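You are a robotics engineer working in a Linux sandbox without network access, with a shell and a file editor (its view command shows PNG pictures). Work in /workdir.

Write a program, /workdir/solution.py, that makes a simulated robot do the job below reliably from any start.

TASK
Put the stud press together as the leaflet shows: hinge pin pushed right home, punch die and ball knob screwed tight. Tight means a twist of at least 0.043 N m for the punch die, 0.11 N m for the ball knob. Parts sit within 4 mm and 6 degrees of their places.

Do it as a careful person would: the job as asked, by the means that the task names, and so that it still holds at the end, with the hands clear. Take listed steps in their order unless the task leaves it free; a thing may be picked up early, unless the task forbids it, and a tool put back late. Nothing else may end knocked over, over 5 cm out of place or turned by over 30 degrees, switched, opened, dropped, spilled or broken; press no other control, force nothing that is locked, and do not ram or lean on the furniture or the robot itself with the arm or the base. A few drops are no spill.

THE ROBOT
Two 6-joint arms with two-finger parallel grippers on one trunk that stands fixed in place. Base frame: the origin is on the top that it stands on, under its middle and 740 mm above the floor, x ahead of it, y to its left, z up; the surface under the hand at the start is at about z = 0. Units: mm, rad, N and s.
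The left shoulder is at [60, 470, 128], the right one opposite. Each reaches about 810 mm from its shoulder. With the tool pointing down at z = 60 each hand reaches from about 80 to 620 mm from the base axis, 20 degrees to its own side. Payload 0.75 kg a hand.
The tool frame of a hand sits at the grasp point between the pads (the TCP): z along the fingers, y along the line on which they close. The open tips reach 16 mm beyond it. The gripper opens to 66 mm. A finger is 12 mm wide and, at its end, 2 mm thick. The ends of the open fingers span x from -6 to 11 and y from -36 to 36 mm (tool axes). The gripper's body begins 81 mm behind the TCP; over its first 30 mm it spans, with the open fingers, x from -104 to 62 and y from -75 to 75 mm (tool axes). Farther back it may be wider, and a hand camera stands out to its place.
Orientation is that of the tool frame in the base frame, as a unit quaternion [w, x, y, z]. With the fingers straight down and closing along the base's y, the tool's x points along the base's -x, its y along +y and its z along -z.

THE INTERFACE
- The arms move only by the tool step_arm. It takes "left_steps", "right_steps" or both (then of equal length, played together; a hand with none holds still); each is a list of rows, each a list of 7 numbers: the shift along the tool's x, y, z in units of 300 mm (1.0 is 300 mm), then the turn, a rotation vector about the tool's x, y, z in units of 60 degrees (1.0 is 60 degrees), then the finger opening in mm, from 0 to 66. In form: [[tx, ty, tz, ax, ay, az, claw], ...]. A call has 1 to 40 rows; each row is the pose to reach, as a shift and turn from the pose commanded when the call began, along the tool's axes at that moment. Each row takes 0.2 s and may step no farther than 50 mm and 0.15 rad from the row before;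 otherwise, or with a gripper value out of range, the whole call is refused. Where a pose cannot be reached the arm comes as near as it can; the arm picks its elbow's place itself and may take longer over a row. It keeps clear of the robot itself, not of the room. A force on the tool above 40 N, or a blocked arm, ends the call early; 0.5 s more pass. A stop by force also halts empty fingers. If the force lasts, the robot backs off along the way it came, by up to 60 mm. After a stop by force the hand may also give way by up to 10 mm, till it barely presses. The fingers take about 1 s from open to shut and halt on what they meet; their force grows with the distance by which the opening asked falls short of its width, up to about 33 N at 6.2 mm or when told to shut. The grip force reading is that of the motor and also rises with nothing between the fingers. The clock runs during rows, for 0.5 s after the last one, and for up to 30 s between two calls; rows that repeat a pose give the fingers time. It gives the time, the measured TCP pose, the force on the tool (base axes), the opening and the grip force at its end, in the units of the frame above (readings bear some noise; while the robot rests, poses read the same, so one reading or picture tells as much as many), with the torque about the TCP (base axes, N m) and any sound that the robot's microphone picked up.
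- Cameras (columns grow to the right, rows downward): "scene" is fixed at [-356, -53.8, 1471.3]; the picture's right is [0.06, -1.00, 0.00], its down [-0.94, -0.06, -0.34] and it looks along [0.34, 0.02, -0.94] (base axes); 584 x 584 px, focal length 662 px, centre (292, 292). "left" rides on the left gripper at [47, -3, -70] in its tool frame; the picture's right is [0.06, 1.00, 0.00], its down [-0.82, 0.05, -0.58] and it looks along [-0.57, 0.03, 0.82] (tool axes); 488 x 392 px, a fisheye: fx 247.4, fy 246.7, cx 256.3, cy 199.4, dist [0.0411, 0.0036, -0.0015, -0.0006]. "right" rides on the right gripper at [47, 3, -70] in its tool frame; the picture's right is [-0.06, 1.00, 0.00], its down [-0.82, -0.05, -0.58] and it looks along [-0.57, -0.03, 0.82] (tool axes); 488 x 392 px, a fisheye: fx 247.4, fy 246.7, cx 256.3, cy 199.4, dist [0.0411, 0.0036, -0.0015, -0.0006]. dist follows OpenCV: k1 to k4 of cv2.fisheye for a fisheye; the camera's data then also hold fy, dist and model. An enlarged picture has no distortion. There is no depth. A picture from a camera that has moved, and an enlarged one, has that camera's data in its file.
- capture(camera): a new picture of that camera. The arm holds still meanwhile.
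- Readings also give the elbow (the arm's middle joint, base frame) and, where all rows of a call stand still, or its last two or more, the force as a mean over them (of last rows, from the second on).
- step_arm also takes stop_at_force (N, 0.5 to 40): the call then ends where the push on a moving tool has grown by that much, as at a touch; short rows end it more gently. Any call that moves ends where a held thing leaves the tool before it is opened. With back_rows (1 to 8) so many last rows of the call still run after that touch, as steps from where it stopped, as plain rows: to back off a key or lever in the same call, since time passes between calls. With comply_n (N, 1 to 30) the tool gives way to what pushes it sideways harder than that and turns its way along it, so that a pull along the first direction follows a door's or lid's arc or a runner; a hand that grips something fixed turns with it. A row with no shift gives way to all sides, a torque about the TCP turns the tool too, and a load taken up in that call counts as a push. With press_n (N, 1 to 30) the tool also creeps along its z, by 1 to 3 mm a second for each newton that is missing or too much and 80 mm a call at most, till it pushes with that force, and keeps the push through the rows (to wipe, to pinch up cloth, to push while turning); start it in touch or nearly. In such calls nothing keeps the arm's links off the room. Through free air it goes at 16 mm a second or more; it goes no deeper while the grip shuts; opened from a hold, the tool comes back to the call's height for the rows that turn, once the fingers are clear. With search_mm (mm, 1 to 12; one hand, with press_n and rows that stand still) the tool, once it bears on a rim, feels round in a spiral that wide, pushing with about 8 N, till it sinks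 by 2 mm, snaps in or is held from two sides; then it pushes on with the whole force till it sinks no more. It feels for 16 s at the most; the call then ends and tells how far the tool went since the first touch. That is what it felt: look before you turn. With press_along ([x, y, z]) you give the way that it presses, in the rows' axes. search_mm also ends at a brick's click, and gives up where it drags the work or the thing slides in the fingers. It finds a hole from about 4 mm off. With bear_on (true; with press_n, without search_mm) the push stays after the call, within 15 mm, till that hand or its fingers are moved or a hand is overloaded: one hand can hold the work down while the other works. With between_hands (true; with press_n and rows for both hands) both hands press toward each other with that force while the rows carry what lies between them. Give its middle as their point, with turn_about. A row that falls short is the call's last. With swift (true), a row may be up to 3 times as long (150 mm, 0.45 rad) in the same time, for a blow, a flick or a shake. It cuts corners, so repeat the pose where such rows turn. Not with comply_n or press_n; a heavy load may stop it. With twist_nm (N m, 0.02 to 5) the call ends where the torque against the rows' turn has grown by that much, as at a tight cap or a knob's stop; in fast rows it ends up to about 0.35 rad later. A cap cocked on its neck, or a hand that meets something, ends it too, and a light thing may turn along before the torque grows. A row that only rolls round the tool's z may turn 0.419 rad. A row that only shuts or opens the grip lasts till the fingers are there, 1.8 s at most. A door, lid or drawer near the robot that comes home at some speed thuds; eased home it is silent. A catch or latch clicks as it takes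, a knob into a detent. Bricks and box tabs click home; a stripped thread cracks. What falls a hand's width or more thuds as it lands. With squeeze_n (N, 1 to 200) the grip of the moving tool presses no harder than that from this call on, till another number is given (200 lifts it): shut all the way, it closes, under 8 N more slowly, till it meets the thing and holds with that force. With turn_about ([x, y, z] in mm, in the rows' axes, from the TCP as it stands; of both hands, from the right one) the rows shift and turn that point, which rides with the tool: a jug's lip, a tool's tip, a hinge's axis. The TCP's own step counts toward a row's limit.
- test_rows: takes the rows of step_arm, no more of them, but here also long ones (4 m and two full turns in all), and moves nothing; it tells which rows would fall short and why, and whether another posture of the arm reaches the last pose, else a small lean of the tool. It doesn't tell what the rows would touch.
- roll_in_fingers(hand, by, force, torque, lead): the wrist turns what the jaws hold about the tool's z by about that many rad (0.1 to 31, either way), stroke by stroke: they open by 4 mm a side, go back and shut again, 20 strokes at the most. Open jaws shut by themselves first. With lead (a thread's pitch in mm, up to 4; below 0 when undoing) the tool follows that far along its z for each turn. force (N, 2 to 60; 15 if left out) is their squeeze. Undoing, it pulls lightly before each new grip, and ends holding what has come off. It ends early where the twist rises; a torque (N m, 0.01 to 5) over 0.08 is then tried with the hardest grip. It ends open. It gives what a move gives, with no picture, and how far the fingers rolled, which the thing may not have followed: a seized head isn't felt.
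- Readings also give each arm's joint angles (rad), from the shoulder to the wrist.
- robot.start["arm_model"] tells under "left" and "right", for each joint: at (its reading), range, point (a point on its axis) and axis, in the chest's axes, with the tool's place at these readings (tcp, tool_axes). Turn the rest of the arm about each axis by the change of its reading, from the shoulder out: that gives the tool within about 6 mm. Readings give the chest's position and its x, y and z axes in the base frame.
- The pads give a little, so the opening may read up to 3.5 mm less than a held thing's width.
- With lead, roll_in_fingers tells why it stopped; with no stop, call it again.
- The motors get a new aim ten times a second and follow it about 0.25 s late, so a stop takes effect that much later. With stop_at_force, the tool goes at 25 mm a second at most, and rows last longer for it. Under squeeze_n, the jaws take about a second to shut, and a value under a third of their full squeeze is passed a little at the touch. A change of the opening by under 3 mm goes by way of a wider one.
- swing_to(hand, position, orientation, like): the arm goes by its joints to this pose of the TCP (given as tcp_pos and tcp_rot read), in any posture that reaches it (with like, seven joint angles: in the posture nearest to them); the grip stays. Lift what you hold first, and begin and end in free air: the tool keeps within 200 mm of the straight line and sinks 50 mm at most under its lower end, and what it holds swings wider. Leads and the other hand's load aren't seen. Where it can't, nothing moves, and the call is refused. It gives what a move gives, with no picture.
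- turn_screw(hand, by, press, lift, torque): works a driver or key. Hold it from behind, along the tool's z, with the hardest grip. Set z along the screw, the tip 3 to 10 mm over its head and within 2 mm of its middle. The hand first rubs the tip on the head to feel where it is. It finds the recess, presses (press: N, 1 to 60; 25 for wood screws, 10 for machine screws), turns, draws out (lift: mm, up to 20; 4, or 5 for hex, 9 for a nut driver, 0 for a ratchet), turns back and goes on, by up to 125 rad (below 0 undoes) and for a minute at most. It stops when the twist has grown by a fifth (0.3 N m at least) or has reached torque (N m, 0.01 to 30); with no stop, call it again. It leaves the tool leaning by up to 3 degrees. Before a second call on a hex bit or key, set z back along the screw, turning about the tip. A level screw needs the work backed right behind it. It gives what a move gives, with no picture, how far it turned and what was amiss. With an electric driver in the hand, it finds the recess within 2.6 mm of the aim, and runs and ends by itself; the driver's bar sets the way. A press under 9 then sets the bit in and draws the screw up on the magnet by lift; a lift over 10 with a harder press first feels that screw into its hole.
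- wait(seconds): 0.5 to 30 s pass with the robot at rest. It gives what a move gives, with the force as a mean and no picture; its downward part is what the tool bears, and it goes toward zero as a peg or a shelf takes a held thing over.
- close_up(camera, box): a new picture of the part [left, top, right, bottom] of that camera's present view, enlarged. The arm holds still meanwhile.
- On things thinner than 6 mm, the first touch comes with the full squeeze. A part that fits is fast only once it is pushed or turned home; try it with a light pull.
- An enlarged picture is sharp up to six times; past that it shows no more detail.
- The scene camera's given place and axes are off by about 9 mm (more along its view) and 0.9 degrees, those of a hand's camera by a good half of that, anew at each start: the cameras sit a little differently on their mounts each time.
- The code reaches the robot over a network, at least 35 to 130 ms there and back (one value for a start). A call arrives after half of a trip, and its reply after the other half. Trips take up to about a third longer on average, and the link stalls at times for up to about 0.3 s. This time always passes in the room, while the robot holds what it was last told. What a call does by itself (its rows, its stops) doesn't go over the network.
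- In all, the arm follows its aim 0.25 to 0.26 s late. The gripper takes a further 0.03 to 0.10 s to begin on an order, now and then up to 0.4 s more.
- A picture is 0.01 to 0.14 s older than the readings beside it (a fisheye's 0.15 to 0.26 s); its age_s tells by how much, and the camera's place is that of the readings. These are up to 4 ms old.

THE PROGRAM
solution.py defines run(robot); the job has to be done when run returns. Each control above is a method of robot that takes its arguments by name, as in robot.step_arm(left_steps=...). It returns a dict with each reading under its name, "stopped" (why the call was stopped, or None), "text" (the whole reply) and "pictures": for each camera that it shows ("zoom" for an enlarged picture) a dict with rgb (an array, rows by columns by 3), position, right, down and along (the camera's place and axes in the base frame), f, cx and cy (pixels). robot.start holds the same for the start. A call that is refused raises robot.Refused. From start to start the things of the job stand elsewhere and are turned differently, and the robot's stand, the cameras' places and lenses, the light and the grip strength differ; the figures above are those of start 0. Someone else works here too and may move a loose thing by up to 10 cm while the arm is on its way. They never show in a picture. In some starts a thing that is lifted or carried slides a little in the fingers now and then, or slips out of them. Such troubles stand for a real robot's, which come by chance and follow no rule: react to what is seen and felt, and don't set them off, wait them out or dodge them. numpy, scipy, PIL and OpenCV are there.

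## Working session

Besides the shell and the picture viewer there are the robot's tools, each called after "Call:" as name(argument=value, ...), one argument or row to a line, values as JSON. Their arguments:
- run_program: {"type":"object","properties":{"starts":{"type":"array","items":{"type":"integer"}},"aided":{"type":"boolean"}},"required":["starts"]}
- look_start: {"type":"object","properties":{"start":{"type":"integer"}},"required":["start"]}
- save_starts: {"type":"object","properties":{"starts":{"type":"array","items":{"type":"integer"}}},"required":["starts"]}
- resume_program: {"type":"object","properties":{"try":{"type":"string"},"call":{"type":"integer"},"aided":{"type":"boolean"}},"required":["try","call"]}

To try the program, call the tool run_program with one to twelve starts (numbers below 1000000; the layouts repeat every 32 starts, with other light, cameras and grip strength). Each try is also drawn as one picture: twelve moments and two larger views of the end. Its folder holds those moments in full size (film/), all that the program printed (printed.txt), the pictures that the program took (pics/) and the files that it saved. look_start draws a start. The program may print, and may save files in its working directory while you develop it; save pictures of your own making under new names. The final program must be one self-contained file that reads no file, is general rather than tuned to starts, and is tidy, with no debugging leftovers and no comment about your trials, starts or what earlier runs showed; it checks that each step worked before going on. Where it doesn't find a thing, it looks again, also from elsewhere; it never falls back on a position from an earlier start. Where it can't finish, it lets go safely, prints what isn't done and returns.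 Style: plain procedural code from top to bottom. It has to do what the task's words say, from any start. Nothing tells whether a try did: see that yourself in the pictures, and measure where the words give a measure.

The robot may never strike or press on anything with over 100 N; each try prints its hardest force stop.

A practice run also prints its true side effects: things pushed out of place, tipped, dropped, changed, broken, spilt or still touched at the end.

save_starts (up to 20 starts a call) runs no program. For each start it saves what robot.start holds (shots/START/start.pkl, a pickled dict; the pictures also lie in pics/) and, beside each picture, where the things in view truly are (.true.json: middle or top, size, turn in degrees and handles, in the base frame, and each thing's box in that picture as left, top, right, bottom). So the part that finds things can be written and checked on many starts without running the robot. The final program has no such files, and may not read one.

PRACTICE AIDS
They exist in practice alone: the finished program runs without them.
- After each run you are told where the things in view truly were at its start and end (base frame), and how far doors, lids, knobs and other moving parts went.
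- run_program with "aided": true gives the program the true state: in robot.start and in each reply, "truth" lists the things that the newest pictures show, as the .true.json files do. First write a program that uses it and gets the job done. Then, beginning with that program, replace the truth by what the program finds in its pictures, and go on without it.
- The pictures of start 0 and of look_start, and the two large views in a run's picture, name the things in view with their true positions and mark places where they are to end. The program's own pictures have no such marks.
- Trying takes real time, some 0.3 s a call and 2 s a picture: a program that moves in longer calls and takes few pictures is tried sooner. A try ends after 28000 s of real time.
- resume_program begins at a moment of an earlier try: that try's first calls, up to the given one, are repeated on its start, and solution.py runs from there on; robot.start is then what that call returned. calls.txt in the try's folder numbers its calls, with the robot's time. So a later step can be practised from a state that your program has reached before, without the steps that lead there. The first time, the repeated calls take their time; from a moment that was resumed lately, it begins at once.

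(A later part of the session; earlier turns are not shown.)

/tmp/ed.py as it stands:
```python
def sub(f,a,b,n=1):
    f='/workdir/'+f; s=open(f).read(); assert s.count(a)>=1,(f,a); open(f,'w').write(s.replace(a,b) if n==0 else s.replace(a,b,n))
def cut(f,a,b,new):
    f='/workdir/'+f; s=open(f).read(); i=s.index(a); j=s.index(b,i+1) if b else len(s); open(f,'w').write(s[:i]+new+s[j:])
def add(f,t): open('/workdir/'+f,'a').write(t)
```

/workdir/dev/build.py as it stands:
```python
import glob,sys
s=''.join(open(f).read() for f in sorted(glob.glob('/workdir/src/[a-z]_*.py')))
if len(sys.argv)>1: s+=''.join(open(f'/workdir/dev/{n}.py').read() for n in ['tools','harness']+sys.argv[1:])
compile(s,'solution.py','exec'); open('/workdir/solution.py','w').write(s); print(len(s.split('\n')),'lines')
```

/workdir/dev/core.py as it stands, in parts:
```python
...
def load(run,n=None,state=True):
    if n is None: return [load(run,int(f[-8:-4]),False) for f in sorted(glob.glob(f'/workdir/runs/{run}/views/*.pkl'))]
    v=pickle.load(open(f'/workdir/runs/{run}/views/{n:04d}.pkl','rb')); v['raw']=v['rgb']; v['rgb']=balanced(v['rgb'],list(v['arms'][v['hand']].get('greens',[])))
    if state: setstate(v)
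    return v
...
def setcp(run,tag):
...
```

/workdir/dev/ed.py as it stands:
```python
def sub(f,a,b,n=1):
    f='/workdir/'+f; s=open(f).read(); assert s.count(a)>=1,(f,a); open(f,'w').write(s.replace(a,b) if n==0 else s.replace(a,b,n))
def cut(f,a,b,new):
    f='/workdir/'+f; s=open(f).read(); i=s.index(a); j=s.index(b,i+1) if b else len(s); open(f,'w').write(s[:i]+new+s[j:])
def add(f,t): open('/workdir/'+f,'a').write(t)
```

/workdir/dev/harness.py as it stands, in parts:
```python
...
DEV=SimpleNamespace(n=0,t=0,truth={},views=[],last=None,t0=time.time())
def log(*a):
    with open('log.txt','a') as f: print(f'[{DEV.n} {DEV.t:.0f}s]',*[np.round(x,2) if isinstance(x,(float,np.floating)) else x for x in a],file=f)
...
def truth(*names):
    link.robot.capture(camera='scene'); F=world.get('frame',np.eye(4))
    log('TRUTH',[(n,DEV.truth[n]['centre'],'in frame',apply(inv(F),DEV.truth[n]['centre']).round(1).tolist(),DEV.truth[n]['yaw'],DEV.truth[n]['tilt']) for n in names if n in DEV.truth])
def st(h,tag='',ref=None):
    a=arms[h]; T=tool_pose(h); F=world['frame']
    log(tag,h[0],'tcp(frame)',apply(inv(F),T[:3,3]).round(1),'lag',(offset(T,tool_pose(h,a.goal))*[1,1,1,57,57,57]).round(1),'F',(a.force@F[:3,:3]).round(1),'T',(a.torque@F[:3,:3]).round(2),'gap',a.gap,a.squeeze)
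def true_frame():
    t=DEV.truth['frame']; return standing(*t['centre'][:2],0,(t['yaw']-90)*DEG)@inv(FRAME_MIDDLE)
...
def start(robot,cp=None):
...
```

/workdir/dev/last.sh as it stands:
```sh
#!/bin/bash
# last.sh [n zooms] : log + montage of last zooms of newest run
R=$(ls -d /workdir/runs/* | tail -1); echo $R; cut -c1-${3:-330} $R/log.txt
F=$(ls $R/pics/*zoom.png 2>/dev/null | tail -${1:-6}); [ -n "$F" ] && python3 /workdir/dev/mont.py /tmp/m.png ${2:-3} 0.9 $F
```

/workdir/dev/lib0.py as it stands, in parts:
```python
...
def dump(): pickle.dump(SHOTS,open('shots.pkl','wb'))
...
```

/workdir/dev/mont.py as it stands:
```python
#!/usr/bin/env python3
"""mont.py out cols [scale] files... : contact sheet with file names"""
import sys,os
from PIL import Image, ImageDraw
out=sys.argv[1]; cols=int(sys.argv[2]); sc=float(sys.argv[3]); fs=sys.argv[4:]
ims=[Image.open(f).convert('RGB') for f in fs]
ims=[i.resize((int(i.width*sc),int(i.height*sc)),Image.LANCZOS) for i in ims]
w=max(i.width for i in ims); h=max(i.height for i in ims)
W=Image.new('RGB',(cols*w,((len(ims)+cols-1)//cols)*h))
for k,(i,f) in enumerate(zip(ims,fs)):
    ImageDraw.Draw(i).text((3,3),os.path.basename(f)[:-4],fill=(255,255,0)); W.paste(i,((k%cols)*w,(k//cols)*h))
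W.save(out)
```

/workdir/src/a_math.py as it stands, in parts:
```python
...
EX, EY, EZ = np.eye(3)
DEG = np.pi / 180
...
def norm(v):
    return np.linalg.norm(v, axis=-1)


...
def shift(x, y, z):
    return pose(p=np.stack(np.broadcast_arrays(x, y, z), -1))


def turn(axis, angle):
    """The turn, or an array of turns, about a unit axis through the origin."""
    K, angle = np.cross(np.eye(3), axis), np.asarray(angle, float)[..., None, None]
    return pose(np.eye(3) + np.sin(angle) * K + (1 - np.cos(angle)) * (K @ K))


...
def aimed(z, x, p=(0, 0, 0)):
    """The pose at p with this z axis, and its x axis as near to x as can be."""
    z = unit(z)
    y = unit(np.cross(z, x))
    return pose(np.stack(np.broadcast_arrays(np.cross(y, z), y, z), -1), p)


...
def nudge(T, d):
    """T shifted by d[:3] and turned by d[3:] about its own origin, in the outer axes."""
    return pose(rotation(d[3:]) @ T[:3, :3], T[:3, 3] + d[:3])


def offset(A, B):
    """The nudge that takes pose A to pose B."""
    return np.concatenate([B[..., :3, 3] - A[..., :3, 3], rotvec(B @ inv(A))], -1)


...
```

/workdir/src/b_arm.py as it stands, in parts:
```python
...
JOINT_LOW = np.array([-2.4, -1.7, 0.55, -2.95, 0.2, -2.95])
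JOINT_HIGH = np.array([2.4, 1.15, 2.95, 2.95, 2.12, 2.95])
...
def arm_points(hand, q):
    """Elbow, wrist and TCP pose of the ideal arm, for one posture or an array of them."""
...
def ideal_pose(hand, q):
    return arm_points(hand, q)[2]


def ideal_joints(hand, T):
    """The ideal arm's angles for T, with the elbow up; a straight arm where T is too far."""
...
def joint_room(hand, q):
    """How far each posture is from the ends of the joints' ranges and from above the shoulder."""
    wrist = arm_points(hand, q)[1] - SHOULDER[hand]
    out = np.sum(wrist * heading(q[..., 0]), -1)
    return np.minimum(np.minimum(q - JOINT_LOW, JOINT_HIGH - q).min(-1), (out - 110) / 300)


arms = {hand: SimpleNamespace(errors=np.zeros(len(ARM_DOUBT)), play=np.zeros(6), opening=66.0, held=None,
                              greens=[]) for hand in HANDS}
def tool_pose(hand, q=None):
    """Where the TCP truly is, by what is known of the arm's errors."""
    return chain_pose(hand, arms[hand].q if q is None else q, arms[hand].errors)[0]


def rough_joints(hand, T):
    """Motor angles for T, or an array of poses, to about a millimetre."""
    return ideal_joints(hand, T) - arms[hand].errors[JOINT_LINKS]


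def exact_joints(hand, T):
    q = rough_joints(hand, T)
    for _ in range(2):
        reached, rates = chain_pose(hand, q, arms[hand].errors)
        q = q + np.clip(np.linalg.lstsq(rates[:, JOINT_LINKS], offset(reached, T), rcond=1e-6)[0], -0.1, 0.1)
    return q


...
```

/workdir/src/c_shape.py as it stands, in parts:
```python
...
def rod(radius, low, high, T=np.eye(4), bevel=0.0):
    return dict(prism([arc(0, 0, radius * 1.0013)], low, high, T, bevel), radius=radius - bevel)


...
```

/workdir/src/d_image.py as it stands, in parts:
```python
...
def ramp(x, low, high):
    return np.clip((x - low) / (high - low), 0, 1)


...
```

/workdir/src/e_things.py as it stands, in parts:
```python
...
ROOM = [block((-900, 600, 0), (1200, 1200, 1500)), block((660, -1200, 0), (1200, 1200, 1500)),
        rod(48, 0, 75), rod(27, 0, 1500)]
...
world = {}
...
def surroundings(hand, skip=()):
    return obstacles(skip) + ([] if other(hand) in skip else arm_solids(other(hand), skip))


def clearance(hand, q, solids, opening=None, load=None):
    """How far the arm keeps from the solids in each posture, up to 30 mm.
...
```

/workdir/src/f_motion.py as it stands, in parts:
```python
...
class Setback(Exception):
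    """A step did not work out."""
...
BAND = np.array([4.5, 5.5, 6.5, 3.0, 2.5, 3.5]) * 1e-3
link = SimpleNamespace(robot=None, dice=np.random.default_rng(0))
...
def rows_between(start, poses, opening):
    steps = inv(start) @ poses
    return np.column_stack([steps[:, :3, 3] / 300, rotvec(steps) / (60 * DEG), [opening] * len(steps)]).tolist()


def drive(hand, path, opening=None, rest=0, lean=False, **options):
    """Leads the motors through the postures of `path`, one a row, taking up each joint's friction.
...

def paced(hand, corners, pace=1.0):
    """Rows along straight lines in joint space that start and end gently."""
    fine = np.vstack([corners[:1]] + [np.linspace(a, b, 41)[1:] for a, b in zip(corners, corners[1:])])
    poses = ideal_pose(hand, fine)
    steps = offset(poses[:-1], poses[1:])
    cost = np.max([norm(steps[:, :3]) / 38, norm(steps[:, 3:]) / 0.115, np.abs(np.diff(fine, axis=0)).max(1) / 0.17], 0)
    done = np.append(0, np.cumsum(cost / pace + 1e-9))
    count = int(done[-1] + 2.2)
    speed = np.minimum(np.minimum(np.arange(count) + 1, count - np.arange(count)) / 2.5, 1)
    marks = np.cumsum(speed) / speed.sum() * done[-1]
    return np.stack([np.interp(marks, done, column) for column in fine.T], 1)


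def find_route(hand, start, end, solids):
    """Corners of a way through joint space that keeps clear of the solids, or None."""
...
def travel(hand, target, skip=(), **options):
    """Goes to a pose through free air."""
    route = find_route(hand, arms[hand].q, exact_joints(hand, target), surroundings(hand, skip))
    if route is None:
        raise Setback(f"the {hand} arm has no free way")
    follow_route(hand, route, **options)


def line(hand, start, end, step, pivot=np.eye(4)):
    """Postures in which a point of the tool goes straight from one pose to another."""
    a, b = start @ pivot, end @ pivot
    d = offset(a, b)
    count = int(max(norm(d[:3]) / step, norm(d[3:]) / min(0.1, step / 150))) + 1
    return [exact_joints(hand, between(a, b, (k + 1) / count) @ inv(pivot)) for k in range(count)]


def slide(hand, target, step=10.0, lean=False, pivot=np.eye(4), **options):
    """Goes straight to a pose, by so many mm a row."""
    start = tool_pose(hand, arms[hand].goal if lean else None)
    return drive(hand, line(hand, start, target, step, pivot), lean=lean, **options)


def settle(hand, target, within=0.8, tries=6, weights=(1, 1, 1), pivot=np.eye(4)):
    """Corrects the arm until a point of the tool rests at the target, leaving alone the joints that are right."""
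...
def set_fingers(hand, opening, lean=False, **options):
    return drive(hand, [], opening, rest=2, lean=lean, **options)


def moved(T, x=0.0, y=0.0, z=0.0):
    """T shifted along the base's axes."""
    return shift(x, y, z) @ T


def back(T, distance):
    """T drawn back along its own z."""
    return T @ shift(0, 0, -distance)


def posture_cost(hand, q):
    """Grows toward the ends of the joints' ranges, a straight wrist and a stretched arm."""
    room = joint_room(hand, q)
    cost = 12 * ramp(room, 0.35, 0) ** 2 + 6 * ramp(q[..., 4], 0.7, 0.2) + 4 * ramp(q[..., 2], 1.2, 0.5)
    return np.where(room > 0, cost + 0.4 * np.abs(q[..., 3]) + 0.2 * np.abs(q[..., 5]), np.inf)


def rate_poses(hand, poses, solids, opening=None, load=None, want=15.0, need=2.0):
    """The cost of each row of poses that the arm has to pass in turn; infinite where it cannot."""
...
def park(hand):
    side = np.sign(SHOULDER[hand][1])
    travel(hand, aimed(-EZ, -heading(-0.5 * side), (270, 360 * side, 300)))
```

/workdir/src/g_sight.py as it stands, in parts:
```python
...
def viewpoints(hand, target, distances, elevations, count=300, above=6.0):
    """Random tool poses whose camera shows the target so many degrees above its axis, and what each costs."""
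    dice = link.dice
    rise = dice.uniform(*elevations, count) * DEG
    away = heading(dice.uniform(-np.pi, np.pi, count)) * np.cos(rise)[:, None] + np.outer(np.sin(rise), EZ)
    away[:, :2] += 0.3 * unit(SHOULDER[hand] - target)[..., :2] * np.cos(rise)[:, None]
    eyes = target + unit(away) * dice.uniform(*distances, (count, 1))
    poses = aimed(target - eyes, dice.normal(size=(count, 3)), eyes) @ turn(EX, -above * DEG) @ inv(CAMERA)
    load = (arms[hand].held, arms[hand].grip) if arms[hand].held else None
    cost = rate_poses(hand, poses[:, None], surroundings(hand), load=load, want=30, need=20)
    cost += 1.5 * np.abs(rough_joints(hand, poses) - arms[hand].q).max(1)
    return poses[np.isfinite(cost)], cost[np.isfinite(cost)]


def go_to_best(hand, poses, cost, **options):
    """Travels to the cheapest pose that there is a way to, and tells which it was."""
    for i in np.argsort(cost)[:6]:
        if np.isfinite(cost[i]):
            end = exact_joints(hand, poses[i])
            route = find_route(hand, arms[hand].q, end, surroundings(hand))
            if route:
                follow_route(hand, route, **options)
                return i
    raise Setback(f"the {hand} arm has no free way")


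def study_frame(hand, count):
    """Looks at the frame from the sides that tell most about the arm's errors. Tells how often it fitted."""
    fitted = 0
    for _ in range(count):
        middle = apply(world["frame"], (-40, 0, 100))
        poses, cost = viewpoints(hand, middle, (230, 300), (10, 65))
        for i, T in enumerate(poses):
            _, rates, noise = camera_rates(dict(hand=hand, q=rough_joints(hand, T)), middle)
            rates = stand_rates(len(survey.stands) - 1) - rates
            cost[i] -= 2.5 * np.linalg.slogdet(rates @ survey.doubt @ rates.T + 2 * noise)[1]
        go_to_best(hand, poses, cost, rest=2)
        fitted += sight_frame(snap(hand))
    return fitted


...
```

```bash
cd /workdir; for s in 1 3 12 14; do echo == $s; cut -c1-250 runs/016_start$s/log.txt; done
```

```text
== 1
[3 6s] search_frame (True, 0.88)
[16 53s] left offs [ 0.    0.03 -0.56  0.01 -1.27 -0.09] mount [ 2.  -4.7 -5.9  0.   0.3  0. ] frame err [ 9.3 -2.4  0.4] [(0.88, 3.3), (0.81, 1.1), (0.9, 1.0), (0.87, 0.2), (0.84, 0.5), (0.89, 1.0), (0.88, 0.6)]
[31 99s] right offs [-0.77 -0.18  0.05 -0.61  3.02 -1.04] mount [ 1.8 -2.6 -6.  -0.3 -0.1 -0. ] frame err [-3.3 -2.6 -1. ] [(0.9, 1.1), (0.92, 4.2), (0.94, 1.3), (0.81, 1.3), (0.98, 0.7), (0.77, 0.3)]
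[32 100s]    > step_arm {} None ["right hand out of reach, approached as far as the arm can: row 2 (row 2: the arm would meet the robot's body; short by 11.0 mm and 0.087 rad)"]
[35 106s] CHECKPOINT cal call 35 real 97
[41 116s] spot ('die tray', [(0.62, 0.87, [201.0, 252.0, 23.0])])
[41 116s] spot ('cup', [(0.46, 0.92, [183.0, 286.0, 46.0]), (0.04, 0.69, [189.0, 216.0, 45.0])])
[41 116s] spot ('spring', [(0.4, 0.85, [189.0, 216.0, 62.0]), (0.09, 0.49, [299.0, 210.0, 61.0])])
[41 116s] spot ('ram', [(0.55, 0.75, [41.0, 262.0, 48.0]), (0.13, 0.36, [302.0, 219.0, 53.0])])
[41 116s] spot ('punch', [(0.35, 0.73, [106.0, 302.0, 21.0])])
[41 116s] spot ('pin', [(0.07, 0.37, [104.0, 196.0, 16.0]), (0.07, 0.38, [132.0, 179.0, 14.0])])
[43 129s] spot ('pin', [(0.11, 0.49, [366.0, 197.0, 13.0]), (0.11, 0.31, [134.0, 223.0, 12.0])])
[45 135s] spot ('pin', [(0.19, 0.73, [191.0, 54.0, 7.0]), (0.11, 0.49, [366.0, 197.0, 13.0])])
[52 156s] spot ('lever tray', [(0.52, 0.72, [177.0, -214.0, 9.0])])
[52 156s] spot ('lever', [(0.43, 0.85, [189.0, -219.0, 24.0]), (0.22, 0.31, [225.0, -199.0, 23.0])])
[52 156s] spot ('knob', [(0.56, 1.0, [-17.0, -104.0, 15.0])])
[54 166s]   cmp frame [-3.2 -3.3  2.2] yaw -178 -87.0
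[54 166s]   cmp leaflet [-1.2 -6.9  1.2] yaw 0 -89.0
[54 166s]   cmp die tray [ 2.5 -3.2 -5.6] yaw 4 -85.0
[54 166s]   cmp cup [ 3.  -2.3  0. ] yaw -10 -85.0
[54 166s]   cmp spring [ 1.7 -2.9  0.8] yaw 2 -85.0
[54 166s]   cmp ram [ 2.   0.8 -0.4] yaw -1 15.0
[54 166s]   cmp punch [ 2.8 -0.   0.4] yaw 5 -75.0
[54 166s]   cmp pin [-2.5 -3.7  0.1] yaw 168 -98.0
[54 166s]   cmp lever tray [-5.7 -2.5 -0.4] yaw -1 -90.0
[54 166s]   cmp lever [-4.9 -1.7  1.4] yaw 179 -72.0
[54 166s]   cmp knob [-2.7  0.3 -1.2] yaw 0 12.0
[54 166s] CHECKPOINT seen call 54 real 183
== 3
[3 5s] search_frame (True, 0.79)
[15 38s] left offs [-0.   -0.04 -0.16 -2.28  0.19  1.87] mount [ 0.9  2.  -5.9 -0.3  0.2  0. ] frame err [-6.  -4.6 -0.9] [(0.79, 2.7), (0.85, 0.4), (0.93, 0.5), (0.92, 0.6), (0.8, 1.3), (0.83, 0.4), (0.86, 0.6)]
[29 88s] right offs [-0.   -0.14  0.13  0.41 -0.58 -0.16] mount [-0.2 -0.3 -1.6  0.4  0.6 -0. ] frame err [ 0.1 -1.2 -0.2] [(0.91, 2.0), (0.94, 0.4), (0.93, 0.4), (0.94, 0.4), (0.97, 4.2), (0.91, 1.1)]
[39 118s] CHECKPOINT cal call 39 real 108
[45 127s] spot ('die tray', [(0.62, 0.84, [157.0, 225.0, 23.0])])
[45 127s] spot ('cup', [(0.46, 0.93, [144.0, 261.0, 46.0]), (0.05, 0.8, [140.0, 190.0, 46.0])])
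[45 127s] spot ('spring', [(0.36, 0.86, [140.0, 190.0, 60.0]), (0.13, 0.48, [27.0, 43.0, 61.0])])
[45 127s] spot ('ram', [(0.53, 0.84, [89.0, 139.0, 50.0]), (0.19, 0.26, [69.0, 201.0, 54.0])])
[45 127s] spot ('punch', [(0.35, 0.75, [97.0, 191.0, 22.0])])
[45 127s] spot ('pin', [(0.12, 0.67, [255.0, 87.0, 9.0]), (0.08, 0.37, [58.0, 278.0, 19.0])])
[47 140s] spot ('pin', [(0.22, 0.67, [255.0, 88.0, 7.0]), (0.1, 0.6, [354.0, 149.0, 12.0])])
[54 160s] spot ('lever tray', [(0.57, 0.78, [175.0, -200.0, 9.0])])
[54 160s] spot ('lever', [(0.36, 0.75, [192.0, -203.0, 24.0]), (0.36, 0.63, [195.0, -201.0, 24.0])])
[54 160s] spot ('knob', [(0.43, 0.94, [-16.0, -259.0, 15.0])])
[56 171s]   cmp frame [ 0.1 -1.3  2.2] yaw 177 -93.0
[56 171s]   cmp leaflet [1.4 0.7 0.2] yaw 1 -89.0
[56 171s]   cmp die tray [-0.  -0.3 -5.8] yaw -3 -93.0
[56 171s]   cmp cup [-0.3 -0.4 -0.4] yaw 0 -93.0
[56 171s]   cmp spring [-0.9 -1.2 -0.5] yaw -2 -93.0
[56 171s]   cmp ram [-0.2 -0.1  2.4] yaw -1 -67.0
[56 171s]   cmp punch [-0.7 -0.8  0.6] yaw 1 105.0
[56 171s]   cmp pin [0.4 0.7 0.3] yaw 20 120.0
[56 171s]   cmp lever tray [-4.2 -1.9 -0.2] yaw 5 -85.0
[56 171s]   cmp lever [1.8 0.7 1.1] yaw -175 -67.0
[56 171s]   cmp knob [ 1.2 -1.8 -0.7] yaw 0 74.0
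[56 171s] CHECKPOINT seen call 56 real 182
== 12
[3 5s] search_frame (True, 0.86)
[16 44s] left offs [ 0.    0.22 -0.   -0.02 -0.77 -1.44] mount [-2.1  6.1 -1.4  0.1  0.  -0.1] frame err [ 2.5 -0.8 -0.7] [(0.86, 1.2), (0.9, 1.1), (0.89, 0.6), (0.86, 0.4), (0.91, 0.2), (0.88, 0.2), (0.93, 0.6)]
[31 95s] right offs [-1.98 -0.3   0.74  3.72  1.25 -3.4 ] mount [ 10.1  -5.2 -10.8   0.1   0.1  -0. ] frame err [ 0.9 -0.8 -0.9] [(0.92, 2.0), (0.67, 6.7), (0.94, 0.8), (0.93, 0.2), (0.92, 0.3)]
[41 125s] CHECKPOINT cal call 41 real 109
[47 135s] spot ('die tray', [(0.59, 0.75, [174.0, 234.0, 23.0])])
[47 135s] spot ('cup', [(0.39, 0.91, [161.0, 269.0, 46.0]), (0.04, 0.75, [159.0, 199.0, 46.0])])
[47 135s] spot ('spring', [(0.33, 0.91, [158.0, 199.0, 62.0]), (0.14, 0.31, [258.0, 175.0, 61.0])])
[47 135s] spot ('ram', [(0.46, 0.74, [4.0, 271.0, 47.0]), (0.14, 0.34, [260.0, 183.0, 54.0])])
[47 135s] spot ('punch', [(0.29, 0.77, [8.0, 183.0, 15.0])])
[47 135s] spot ('pin', [(0.11, 0.85, [203.0, 157.0, 16.0]), (0.09, 0.44, [275.0, 273.0, 13.0])])
[49 151s] spot ('pin', [(0.11, 0.82, [203.0, 158.0, 17.0]), (0.11, 0.42, [275.0, 274.0, 13.0])])
[51 157s] spot ('pin', [(0.15, 0.85, [203.0, 158.0, 16.0]), (0.1, 0.53, [225.0, 161.0, 18.0])])
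[55 167s] look_closely ('pin', np.True_)
[62 178s] spot ('lever tray', [(0.57, 0.72, [171.0, -198.0, 9.0])])
[62 178s] spot ('lever', [(0.43, 0.86, [188.0, -202.0, 24.0]), (0.21, 0.25, [185.0, -180.0, 23.0])])
[62 178s] spot ('knob', [(0.45, 1.0, [-17.0, -188.0, 15.0])])
[64 188s]   cmp frame [ 0.9 -0.3  2.2] yaw -3 88.0
[64 188s]   cmp leaflet [ 1.3 -0.4  1.1] yaw 0 -89.0
[64 188s]   cmp die tray [ 2.5  0.5 -6. ] yaw -3 -92.0
[64 188s]   cmp cup [ 2.4  0.2 -0.5] yaw -2 -92.0
[64 188s]   cmp spring [ 2.1 -0.1  0.5] yaw -1 -92.0
[64 188s]   cmp ram [ 1.7  1.3 -0.8] yaw 4 -70.0
[64 188s]   cmp punch [ 1.2 -0.1  0.1] yaw 0 9.0
[64 188s]   cmp pin [0.1 1.8 3.7] yaw -166 -75.0
[64 188s]   cmp lever tray [-7.9 -0.  -0.1] yaw 4 -85.0
[64 188s]   cmp lever [-3.2  2.2  1.3] yaw -176 -67.0
[64 188s]   cmp knob [-2.3  3.6 -1. ] yaw 0 115.0
[64 188s] CHECKPOINT seen call 64 real 196
== 14
[3 5s] search_frame (True, 0.79)
[16 44s] left offs [ 0.    0.26  0.06 -0.3   0.43 -1.99] mount [-4.  -3.5 -0.6 -0.5 -0.3 -0. ] frame err [-1.1  1.4 -0.8] [(0.79, 6.1), (0.82, 2.4), (0.73, 1.1), (0.9, 1.8), (0.78, 0.2), (0.79, 2.7)]
[30 91s] right offs [-1.39  0.21  0.17  2.92  1.35  1.44] mount [-5.8  0.4  1.   0.1  0.3  0. ] frame err [-0.8  0.8 -0.7] [(0.85, 0.8), (0.89, 1.3), (0.92, 0.7), (0.96, 0.6), (0.88, 1.1), (0.84, 0.1)]
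[34 102s] CHECKPOINT cal call 34 real 92
[40 115s] spot ('die tray', [(0.57, 0.79, [163.0, 211.0, 24.0])])
[40 115s] spot ('cup', [(0.39, 0.64, [150.0, 247.0, 46.0]), (0.04, 0.64, [150.0, 175.0, 46.0])])
[40 115s] spot ('spring', [(0.38, 0.78, [149.0, 176.0, 61.0]), (0.1, 0.23, [247.0, 259.0, 61.0])])
[40 115s] spot ('ram', [(0.42, 0.58, [164.0, 379.0, 49.0]), (0.14, 0.2, [179.0, 401.0, 48.0])])
[40 115s] spot ('punch', [(0.29, 0.74, [12.0, 182.0, 15.0])])
[40 115s] spot ('pin', [(0.09, 0.44, [264.0, 256.0, 15.0]), (0.1, 0.42, [65.0, 259.0, 13.0])])
[42 127s] spot ('ram', [(0.42, 0.58, [164.0, 379.0, 49.0]), (0.14, 0.2, [179.0, 401.0, 48.0])])
[42 127s] spot ('pin', [(0.18, 0.69, [156.0, 119.0, 14.0]), (0.1, 0.42, [65.0, 259.0, 13.0])])
[44 136s] spot ('ram', [(0.42, 0.58, [164.0, 379.0, 49.0]), (0.12, 0.29, [75.0, -44.0, 48.0])])
[48 144s] look_closely ('ram', np.True_)
[55 156s] spot ('lever tray', [(0.57, 0.68, [185.0, -268.0, 8.0])])
[55 156s] spot ('lever', [(0.42, 0.86, [196.0, -273.0, 24.0]), (0.22, 0.29, [213.0, -263.0, 24.0])])
[55 156s] spot ('knob', [(0.48, 1.0, [84.0, -81.0, 15.0])])
[57 166s]   cmp frame [-0.9  1.3  2.2] yaw 5 96.0
[57 166s]   cmp leaflet [-2.1  6.1  0.8] yaw 0 -90.0
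[57 166s]   cmp die tray [-2.4  0.7 -4.5] yaw -1 -90.0
[57 166s]   cmp cup [ 0.4  2.4 -0.1] yaw -4 -90.0
[57 166s]   cmp spring [-1.   0.7  0.2] yaw -3 -90.0
[57 166s]   cmp punch [-1.5  1.5  0.5] yaw -2 -64.0
[57 166s]   cmp pin [-3.5  1.   3.4] yaw 18 123.0
[57 166s]   cmp ram [-0.9 -1.4  2.1] yaw 1 92.0
[57 166s]   cmp lever tray [-3.2  1.1 -0.5] yaw -1 -91.0
[57 166s]   cmp lever [-2.7  2.9  1.1] yaw 178 -74.0
[57 166s]   cmp knob [-1.6  2.4 -1. ] yaw 0 160.0
[57 166s] CHECKPOINT seen call 57 real 182
```

```bash
cd /workdir && sed -n 30,33p runs/016_start1/calls.txt | cut -c1-300; python3 - <<'EOF'
exec(open('/workdir/dev/core.py').read())
import glob
for n in (30,31,34):
    try:
        v=load('016_start1',n); q=v['q']; e,w,T=arm_points(v['hand'],q); print(n,v['hand'],q,e,w,T[:3,3],T[:3,2],T[:3,0], clearance(v['hand'],q,ROOM[2:4]))
    except Exception as ex: print(ex)
EOF
cat > dev/exp7.py <<'EOF'
def fr(tag):
    link.robot.capture(camera='scene'); t=DEV.truth['frame']; log('   frame',tag,t['centre'],'F',t['yaw']-90,'tilt',t['tilt'])
def run(robot):
    start(robot,'/workdir/runs/016_start12/cp_seen.pkl'); h='right'; fr('start')
    G=shift(-53,0,170)@turn(EX,np.pi)
    tools=world['frame']@turn(EZ,np.array([0,np.pi]))@shift(0,0,0)
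    c=[world['frame']@G@turn(EZ,a) for a in (0,np.pi)]
    tool=min(c,key=lambda T:abs(rough_joints(h,T)[5]))
    travel(h,back(tool,70),opening=60); settle(h,back(tool,70),2); slide(h,tool,10); settle(h,tool,1.5); drive(h,[],0,rest=2); st(h,'grip'); fr('gripped')
    F=world.pop('frame'); world['frame']=F
    T=moved(tool_pose(h),z=5); slide(h,T,3,lean=True,rest=2); st(h,'lifted'); fr('lift')
    for d,yaw in (((-30,0),0),((0,-30),0),((-20,0),-30),((0,0),-30),((0,25),30)):
        T=moved(nudge(T,np.array([0,0,0,0,0,yaw*DEG])),*d)
        slide(h,T,5,lean=True,rest=2); st(h,f'moved {d} {yaw}'); fr('')
    slide(h,tool_pose(h),5,lean=True); st(h,'relaxed'); fr(''); set_fingers(h,60); st(h,'open'); fr('end')
EOF
python3 dev/build.py exp7
```

```text
30 98.7 s step_arm
31 98.8 s capture
32 99.9 s step_arm
33 103.3 s step_arm
[Errno 2] No such file or directory: '/workdir/runs/016_start1/views/0030.pkl'
31 right [ 2.13  0.35  1.69 -0.94  1.81  0.53] [ -24.54 -334.55  388.92] [-166.06 -107.81  252.9 ] [  16.54 -105.43  171.83] [ 0.91  0.01 -0.41] [ 0.07 -0.99  0.13] [30.]
34 left [-1.53 -0.15  1.51  0.47  1.4  -1.66] [ 60.61 454.43 433.5 ] [ 72.14 161.03 494.49] [164.46  96.27 329.55] [ 0.46 -0.32 -0.83] [-0.89 -0.21 -0.41] [30.]
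1588 lines
```

Call:
resume_program(
  try="016_start12",
  call=64,
  aided=true,
)

```text
start 12: the program crashed; ended at 188 s after 1 calls; force stops 0; side effects: none; picture: runs/017_start12/film.png
truly, at the start (base frame, mm): stud press frame middle [230.0, 49.0, 105.0], turned 88.0 degrees; cup die middle [159.0, 269.0, 46.0], turned -92.0 degrees; return spring middle [156.0, 199.0, 61.0], turned -92.0 degrees; ram middle [2.0, 270.0, 48.0], turned -70.0 degrees; press lever middle [191.0, -204.0, 23.0], turned -67.0 degrees; hinge pin middle [202.0, 157.0, 16.0], turned -75.0 degrees; punch die middle [7.0, 183.0, 15.0], turned 9.0 degrees; ball knob middle [-15.0, -192.0, 16.0], turned 115.0 degrees; die tray middle [172.0, 233.0, 29.0], turned -92.0 degrees; stud press leaflet middle [460.0, 14.0, 133.0], turned -89.0 degrees; lever tray middle [179.0, -198.0, 9.0], turned -85.0 degrees
truly, at the end (base frame, mm): stud press frame middle [230.0, 49.0, 105.0], turned 88.0 degrees; cup die middle [159.0, 269.0, 46.0], turned -92.0 degrees; return spring middle [156.0, 199.0, 61.0], turned -92.0 degrees; ram middle [2.0, 270.0, 48.0], turned -70.0 degrees; press lever middle [191.0, -204.0, 23.0], turned -67.0 degrees; hinge pin middle [202.0, 157.0, 16.0], turned -75.0 degrees; punch die middle [7.0, 183.0, 15.0], turned 9.0 degrees; ball knob middle [-15.0, -192.0, 16.0], turned 115.0 degrees; die tray middle [172.0, 233.0, 29.0], turned -92.0 degrees; lever tray middle [179.0, -198.0, 9.0], turned -85.0 degrees; stud press leaflet middle [460.0, 14.0, 133.0], turned -89.0 degrees
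Traceback (most recent call last):
  File "solution.py", line 1581, in run
    travel(h,back(tool,70),opening=60); settle(h,back(tool,70),2); slide(h,tool,10); settle(h,tool,1.5); drive(h,[],0,rest=2); st(h,'grip'); fr('gripped')
    ~~~~~~^^^^^^^^^^^^^^^^^^^^^^^^^^^^
  File "solution.py", line 827, in travel
    raise Setback(f"the {hand} arm has no free way")
<run_path>.Setback: the right arm has no free way
```

```bash
cd /workdir && dev/last.sh 0 2>/dev/null
```

```text
/workdir/runs/017_start12
[65 188s]    frame start [230.0, 49.0, 105.0] F -2.0 tilt 0
```

```bash
cd /workdir && sed -i "s/h='right'; fr/h='left'; fr/; s/back(tool,70)/back(tool,25)/g; s/opening=60/opening=66/" dev/exp7.py && cat >> dev/exp7.py <<'EOF'
    slide(h,back(tool_pose(h),30)); world['frame']=true_frame(); park(h)
    h='right'; rng=np.random.default_rng(1); out=[]
    while len(out)<150:
        T=aimed(-EZ+rng.normal(0,.45,3),rng.normal(size=3),(rng.uniform(-80,150),rng.uniform(-170,20),rng.uniform(10,300))); q=ideal_joints(h,T)
        if posture_cost(h,q)>6: continue
        c=clearance(h,q,[rod(27,0,1500)])[0]; c2=clearance(h,q,[rod(1,0,1500)])[0]
        if c<0 or (c2>=30 and clearance(h,q,[rod(60,0,1500)])[0]>25): continue
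        q0=arms[h].goal+arms[h].play*BAND; P=ideal_pose(h,np.linspace(q0,q,12))
        r=robot.test_rows(right_steps=rows_between(P[0],P[1:],66)); out.append((q,r['text']))
    pickle.dump(out,open('mast.pkl','wb'))
EOF
python3 dev/build.py exp7
```

```text
1598 lines
```

Call:
resume_program(
  try="016_start12",
  call=64,
  aided=true,
)

```text
start 12: the program crashed; ended at 188 s after 1 calls; force stops 0; side effects: none; picture: runs/018_start12/film.png
truly, at the start (base frame, mm): stud press frame middle [230.0, 49.0, 105.0], turned 88.0 degrees; cup die middle [159.0, 269.0, 46.0], turned -92.0 degrees; return spring middle [156.0, 199.0, 61.0], turned -92.0 degrees; ram middle [2.0, 270.0, 48.0], turned -70.0 degrees; press lever middle [191.0, -204.0, 23.0], turned -67.0 degrees; hinge pin middle [202.0, 157.0, 16.0], turned -75.0 degrees; punch die middle [7.0, 183.0, 15.0], turned 9.0 degrees; ball knob middle [-15.0, -192.0, 16.0], turned 115.0 degrees; die tray middle [172.0, 233.0, 29.0], turned -92.0 degrees; stud press leaflet middle [460.0, 14.0, 133.0], turned -89.0 degrees; lever tray middle [179.0, -198.0, 9.0], turned -85.0 degrees
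truly, at the end (base frame, mm): stud press frame middle [230.0, 49.0, 105.0], turned 88.0 degrees; cup die middle [159.0, 269.0, 46.0], turned -92.0 degrees; return spring middle [156.0, 199.0, 61.0], turned -92.0 degrees; ram middle [2.0, 270.0, 48.0], turned -70.0 degrees; press lever middle [191.0, -204.0, 23.0], turned -67.0 degrees; hinge pin middle [202.0, 157.0, 16.0], turned -75.0 degrees; punch die middle [7.0, 183.0, 15.0], turned 9.0 degrees; ball knob middle [-15.0, -192.0, 16.0], turned 115.0 degrees; die tray middle [172.0, 233.0, 29.0], turned -92.0 degrees; lever tray middle [179.0, -198.0, 9.0], turned -85.0 degrees; stud press leaflet middle [460.0, 14.0, 133.0], turned -89.0 degrees
Traceback (most recent call last):
  File "solution.py", line 1581, in run
    travel(h,back(tool,25),opening=66); settle(h,back(tool,25),2); slide(h,tool,10); settle(h,tool,1.5); drive(h,[],0,rest=2); st(h,'grip'); fr('gripped')
    ~~~~~~^^^^^^^^^^^^^^^^^^^^^^^^^^^^
  File "solution.py", line 827, in travel
    raise Setback(f"the {hand} arm has no free way")
<run_path>.Setback: the left arm has no free way
```

```bash
cd /workdir && dev/last.sh 0 2>/dev/null; python3 - <<'EOF'
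import pickle,glob
o=pickle.load(open(sorted(glob.glob('/workdir/runs/*/mast.pkl'))[-1],'rb'))
for q,t in o[:12]: print(q.round(2),t[:420].replace('\n',' / '))
EOF
```

```text
/workdir/runs/018_start12
[65 188s]    frame start [230.0, 49.0, 105.0] F -2.0 tilt 0Traceback (most recent call last):
  File "<stdin>", line 2, in <module>
IndexError: list index out of range
```

```bash
cd /workdir && python3 - <<'EOF'
exec(open('/workdir/dev/core.py').read())
setcp('016_start12','seen'); h='left'
G=shift(-53,0,170)@turn(EX,np.pi)
for a in (0,np.pi):
    T=back(world['frame']@G@turn(EZ,a),25); q=exact_joints(h,T); print(T[:3,3],q,joint_room(h,q),clearance(h,q,surroundings(h)),arms[h].q,joint_room(h,arms[h].q),arms[h].opening)
    t=time.time(); print(find_route(h,arms[h].q,q,surroundings(h)),time.time()-t)
EOF
```

```text
[212.97  49.63 195.  ] [-1.22  0.31  1.26  0.    1.58  1.99] 0.5391179664140551 [16.28] [-0.46 -0.38  1.72 -0.02  1.82  0.05] 0.30140586720680007 66.0
[array([-0.46, -0.38,  1.72, -0.02,  1.82,  0.05]), array([-0.58, -0.  ,  0.56,  0.83,  1.63,  0.08]), array([-1.2 ,  0.32,  1.25,  0.  ,  1.58,  2.02]), array([-1.22,  0.31,  1.26,  0.  ,  1.58,  1.99])] 2.780017852783203
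[212.97  49.63 195.  ] [-1.22  0.31  1.26  0.    1.58 -1.15] 0.5391179664140551 [16.28] [-0.46 -0.38  1.72 -0.02  1.82  0.05] 0.30140586720680007 66.0
None 3.031275987625122
```

```bash
cd /workdir && python3 - <<'EOF'
exec(open('/workdir/dev/ed.py').read())
cut('src/f_motion.py','def paced','def line(','''def load_of(hand):
    return (arms[hand].held, arms[hand].grip) if arms[hand].held else None


def paced(hand, corners, solids):
    """Rows along straight lines in joint space that start and end gently and pass the solids slowly."""
    fine = np.vstack([corners[:1]] + [np.linspace(a, b, 41)[1:] for a, b in zip(corners, corners[1:])])
    poses = ideal_pose(hand, fine)
    steps = offset(poses[:-1], poses[1:])
    cost = np.max([norm(steps[:, :3]) / 38, norm(steps[:, 3:]) / 0.115, np.abs(np.diff(fine, axis=0)).max(1) / 0.17], 0)
    cost *= 1 + 2 * ramp(clearance(hand, fine[1:], solids, load=load_of(hand)), 30, 12)
    done = np.append(0, np.cumsum(cost + 1e-9))
    count = int(done[-1] + 2.2)
    speed = np.minimum(np.minimum(np.arange(count) + 1, count - np.arange(count)) / 2.5, 1)
    marks = np.cumsum(speed) / speed.sum() * done[-1]
    return np.stack([np.interp(marks, done, column) for column in fine.T], 1)


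def side_step(hand, q):
    """A random posture near q, mostly higher up or drawn back."""
    dice, T = link.dice, ideal_pose(hand, q)
    kind, size = dice.integers(5), dice.uniform(0.3, 1.5)
    if kind == 0:
        return ideal_joints(hand, moved(back(T, 50 * size), z=dice.uniform(0, 30)))
    if kind == 1:
        return ideal_joints(hand, moved(T, *size * dice.normal((0, 0, 60), 30)))
    if kind == 2:
        return q + size * dice.normal((0, -0.15, 0, 0, 0, 0), 0.04)
    if kind == 3:
        return q + size * dice.normal((0, -0.1, 0, 0, 0, 0), (0.12, 0.12, 0.15, 0.3, 0.3, 0.5))
    return q + (dice.uniform(JOINT_LOW, JOINT_HIGH) - q) * 0.3 * size


def find_route(hand, start, end, solids):
    """Corners of a way through joint space that keeps clear of the solids, or None."""
    room = min(joint_room(hand, start), 0) - 0.03
    ends = clearance(hand, [start, end], solids, load=load_of(hand))
    scale, margin = np.array([600, 600, 500, 220, 220, 110]), 22

    def free(a, b):
        q = np.linspace(a, b, int(norm((b - a) * scale) / 16) + 2)
        need = [gap - 2 + 0.004 * margin * np.maximum(norm((q - tip) * scale) - 25, 0) for gap, tip in zip(ends, (start, end))]
        need = np.minimum(np.minimum(*need), margin)
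        return np.all(joint_room(hand, q) > room) and all(
            np.all(clearance(hand, q[part], solids, load=load_of(hand)) > need[part])
            for part in (slice(None, None, -4), slice(None)))

    if free(start, end):
        return [start, end]
    trees = [[[start]], [[end]]]
    for count in range(900):
        margin = 22 - count / 75
        grown, facing = trees[count % 2], trees[1 - count % 2]
        base = grown[link.dice.integers(len(grown))]
        q = side_step(hand, base[-1])
        if free(base[-1], q):
            grown.append(base + [q])
            for branch in sorted(facing, key=lambda way: norm((way[-1] - q) * scale))[:2]:
                if free(q, branch[-1]):
                    route = grown[-1] + branch[::-1]
                    route = route[::-1] if count % 2 else route
                    for i in range(len(route) - 2, 0, -1):
                        if free(route[i - 1], route[i + 1]):
                            del route[i]
                    return route
    return None


def go_to_best(hand, poses, cost, skip=(), opening=None, rest=0):
    """Travels through free air to the cheapest pose that there is a way to, and tells which it was."""
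    solids = surroundings(hand, skip)
    if opening is not None and opening < arms[hand].opening:
        set_fingers(hand, opening)
    arms[hand].opening = arms[hand].opening if opening is None else opening
    for i in np.argsort(cost)[:5]:
        route = np.isfinite(cost[i]) and find_route(hand, arms[hand].q, exact_joints(hand, poses[i]), solids)
        if route:
            reply = drive(hand, paced(hand, np.array(route), solids), rest=rest)
            if reply["stopped"]:
                raise Setback(f"the {hand} arm was stopped on its way: {reply['stopped']}")
            return i
    raise Setback(f"the {hand} arm has no free way")


def travel(hand, target, **options):
    go_to_best(hand, [target], [0], **options)


''')
cut('src/g_sight.py','def go_to_best','def study_frame','')
sub('src/g_sight.py','''    load = (arms[hand].held, arms[hand].grip) if arms[hand].held else None
    cost = rate_poses(hand, poses[:, None], surroundings(hand), load=load, want''','''    cost = rate_poses(hand, poses[:, None], surroundings(hand), load=load_of(hand), want''')
sub('src/f_motion.py','''    if opening is not None and opening < arms[hand].opening:
        set_fingers(hand, opening)
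''','')
EOF
python3 - <<'EOF'
exec(open('/workdir/dev/core.py').read())
setcp('016_start12','seen'); h='left'
G=shift(-53,0,170)@turn(EX,np.pi)
for a in (0,np.pi)*4:
    T=back(world['frame']@G@turn(EZ,a),25); q=exact_joints(h,T)
    t=time.time(); r=find_route(h,arms[h].q,q,surroundings(h)); print(len(r or []),round(time.time()-t,2), len(paced(h,np.array(r),surroundings(h))))
EOF
python3 dev/build.py exp7
```

```text
3 0.14 29
3 0.53 22
3 0.08 30
3 0.18 15
3 0.16 29
3 0.15 15
3 0.31 30
3 0.09 15
1605 lines
```

Call:
resume_program(
  try="016_start12",
  call=64,
  aided=true,
)

```text
start 12: the program ran to its end; ended at 247 s after 176 calls; force stops 0; side effects: none; picture: runs/019_start12/film.png
truly, at the start (base frame, mm): stud press frame middle [230.0, 49.0, 105.0], turned 88.0 degrees; cup die middle [159.0, 269.0, 46.0], turned -92.0 degrees; return spring middle [156.0, 199.0, 61.0], turned -92.0 degrees; ram middle [2.0, 270.0, 48.0], turned -70.0 degrees; press lever middle [191.0, -204.0, 23.0], turned -67.0 degrees; hinge pin middle [202.0, 157.0, 16.0], turned -75.0 degrees; punch die middle [7.0, 183.0, 15.0], turned 9.0 degrees; ball knob middle [-15.0, -192.0, 16.0], turned 115.0 degrees; die tray middle [172.0, 233.0, 29.0], turned -92.0 degrees; stud press leaflet middle [460.0, 14.0, 133.0], turned -89.0 degrees; lever tray middle [179.0, -198.0, 9.0], turned -85.0 degrees
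truly, at the end (base frame, mm): stud press frame middle [231.0, 14.0, 105.0], turned 59.0 degrees; cup die middle [159.0, 269.0, 46.0], turned -92.0 degrees; return spring middle [156.0, 199.0, 61.0], turned -92.0 degrees; ram middle [2.0, 270.0, 48.0], turned -70.0 degrees; press lever middle [191.0, -204.0, 23.0], turned -67.0 degrees; hinge pin middle [202.0, 157.0, 16.0], turned -75.0 degrees; punch die middle [7.0, 183.0, 15.0], turned 9.0 degrees; ball knob middle [-15.0, -192.0, 16.0], turned 115.0 degrees; die tray middle [172.0, 233.0, 29.0], turned -92.0 degrees; lever tray middle [179.0, -198.0, 9.0], turned -85.0 degrees
```

```bash
cd /workdir && dev/last.sh 0 2>/dev/null; python3 - <<'EOF'
import pickle,glob
o=pickle.load(open(sorted(glob.glob('/workdir/runs/*/mast.pkl'))[-1],'rb'))
for q,t in o[:8]: print(q.round(2),t[:420].replace('\n',' / '))
EOF
```

```text
/workdir/runs/019_start12
[65 188s]    frame start [230.0, 49.0, 105.0] F -2.0 tilt 0
[71 198s] grip l tcp(frame) [-53.3   0.3 169.2] lag [-0.2  0.1  0.5  0.   0.2 -0.5] F [ 0.4 -1.3  0.4] T [ 0.17  0.07 -0.09] gap 30.0 21.0
[72 198s]    frame gripped [230.0, 49.0, 106.0] F -2.0 tilt 0
[73 199s] lifted l tcp(frame) [-53.3   0.9 169.3] lag [-0.1 -0.6  5.  -0.6  0.  -0.2] F [ -2.9   8.  -15.1] T [-0.54 -0.05 -0.06] gap 30.0 20.6
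[74 199s]    frame lift [230.0, 50.0, 106.0] F -2.0 tilt 0
[75 202s] moved (-30, 0) 0 l tcp(frame) [-60.    2.9 172. ] lag [-23.4  -2.9   2.2   0.    1.6  -2.4] F [ 13.3 -13.3  -1.9] T [-0.07 -0.17 -0.16] gap 30.0 20.6
[76 202s]    frame  [226.0, 53.0, 109.0] F 0.0 tilt 3
[77 204s] moved (0, -30) 0 l tcp(frame) [-53.4 -14.7 174.9] lag [-29.2 -14.9  -0.6  -1.5   1.6  -3. ] F [ 3.4 19.3 -4.4] T [ 0.41  0.13 -0.28] gap 30.7 21.4
[78 204s]    frame  [230.0, 41.0, 110.0] F 1.0 tilt 6
[79 209s] moved (-20, 0) -30 l tcp(frame) [-62.9 -21.5 177.1] lag [-39.3  -8.6  -2.8  -0.1   2.4  -4.6] F [13.8 -5.2  2.8] T [-0.   -0.35  0.26] gap 30.0 21.1
[80 209s]    frame  [225.0, 17.0, 116.0] F -27.0 tilt 8
[81 213s] moved (0, 0) -30 l tcp(frame) [-74.7 -27.  179.3] lag [-27.3  -3.8  -5.1   0.8   1.7  -3.7] F [ 8.1 -2.  -2.1] T [-0.22 -0.16  0.33] gap 31.4 21.3
[82 213s]    frame  [210.0, -2.0, 121.0] F -52.0 tilt 13
[83 217s] moved (0, 25) 30 l tcp(frame) [-86.   -6.6 179.1] lag [-17.    0.3  -4.8   1.1   1.6  -1.2] F [  8.8 -11.1   2.3] T [-0.07  0.08 -0.33] gap 30.0 21.4
[84 217s]    frame  [209.0, 26.0, 121.0] F -31.0 tilt 13
[85 219s] relaxed l tcp(frame) [-82.9  -7.1 179. ] lag [-3.1  0.7  0.   0.2  0.7 -0.1] F [ 2.1 -3.4 -8.5] T [ 0.11  0.16 -0.06] gap 30.0 21.1
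[86 219s]    frame  [211.0, 26.0, 120.0] F -31.0 tilt 12
[87 222s] open l tcp(frame) [-80.3  -7.8 178.7] lag [-2.5  0.8  0.3  0.3  0.3  0. ] F [-0.1 -0.3 -0.6] T [-0.07 -0.05 -0.05] gap 60.1 0.2
[88 222s]    frame end [231.0, 14.0, 105.0] F -31.0 tilt 0
[ 1.79 -0.03  1.97 -0.18  1.23  1.64] every row is in reach
[ 1.65  0.07  1.4   0.38  1.57 -2.12] right hand would fall short: row 11 (row 11: joint 6 at its end (1 is at the shoulder); short by 10.0 mm and 1.152 rad; another posture of the arm reaches the last pose)
[ 1.75 -0.    1.65 -0.38  1.46  2.45] every row is in reach
[ 2.08  0.31  1.57 -0.45  1.58 -0.62] right hand would fall short: row 9, 10, 11 (row 9: the arm would meet the robot's body; short by 32.0 mm and 0.14 rad; another posture of the arm reaches the last pose)
[1.31 0.24 1.3  0.42 1.52 0.93] every row is in reach
[ 1.69 -0.01  1.85  0.27  1.38 -0.24] every row is in reach
[ 1.79  0.14  1.33 -0.17  1.88 -2.58] right hand would fall short: row 9, 10, 11 (row 9: joint 6 at its end (1 is at the shoulder); short by 8.0 mm and 1.1 rad; another posture of the arm reaches the last pose)
[ 1.52  0.21  1.84 -0.06  1.1   2.  ] every row is in reach
```

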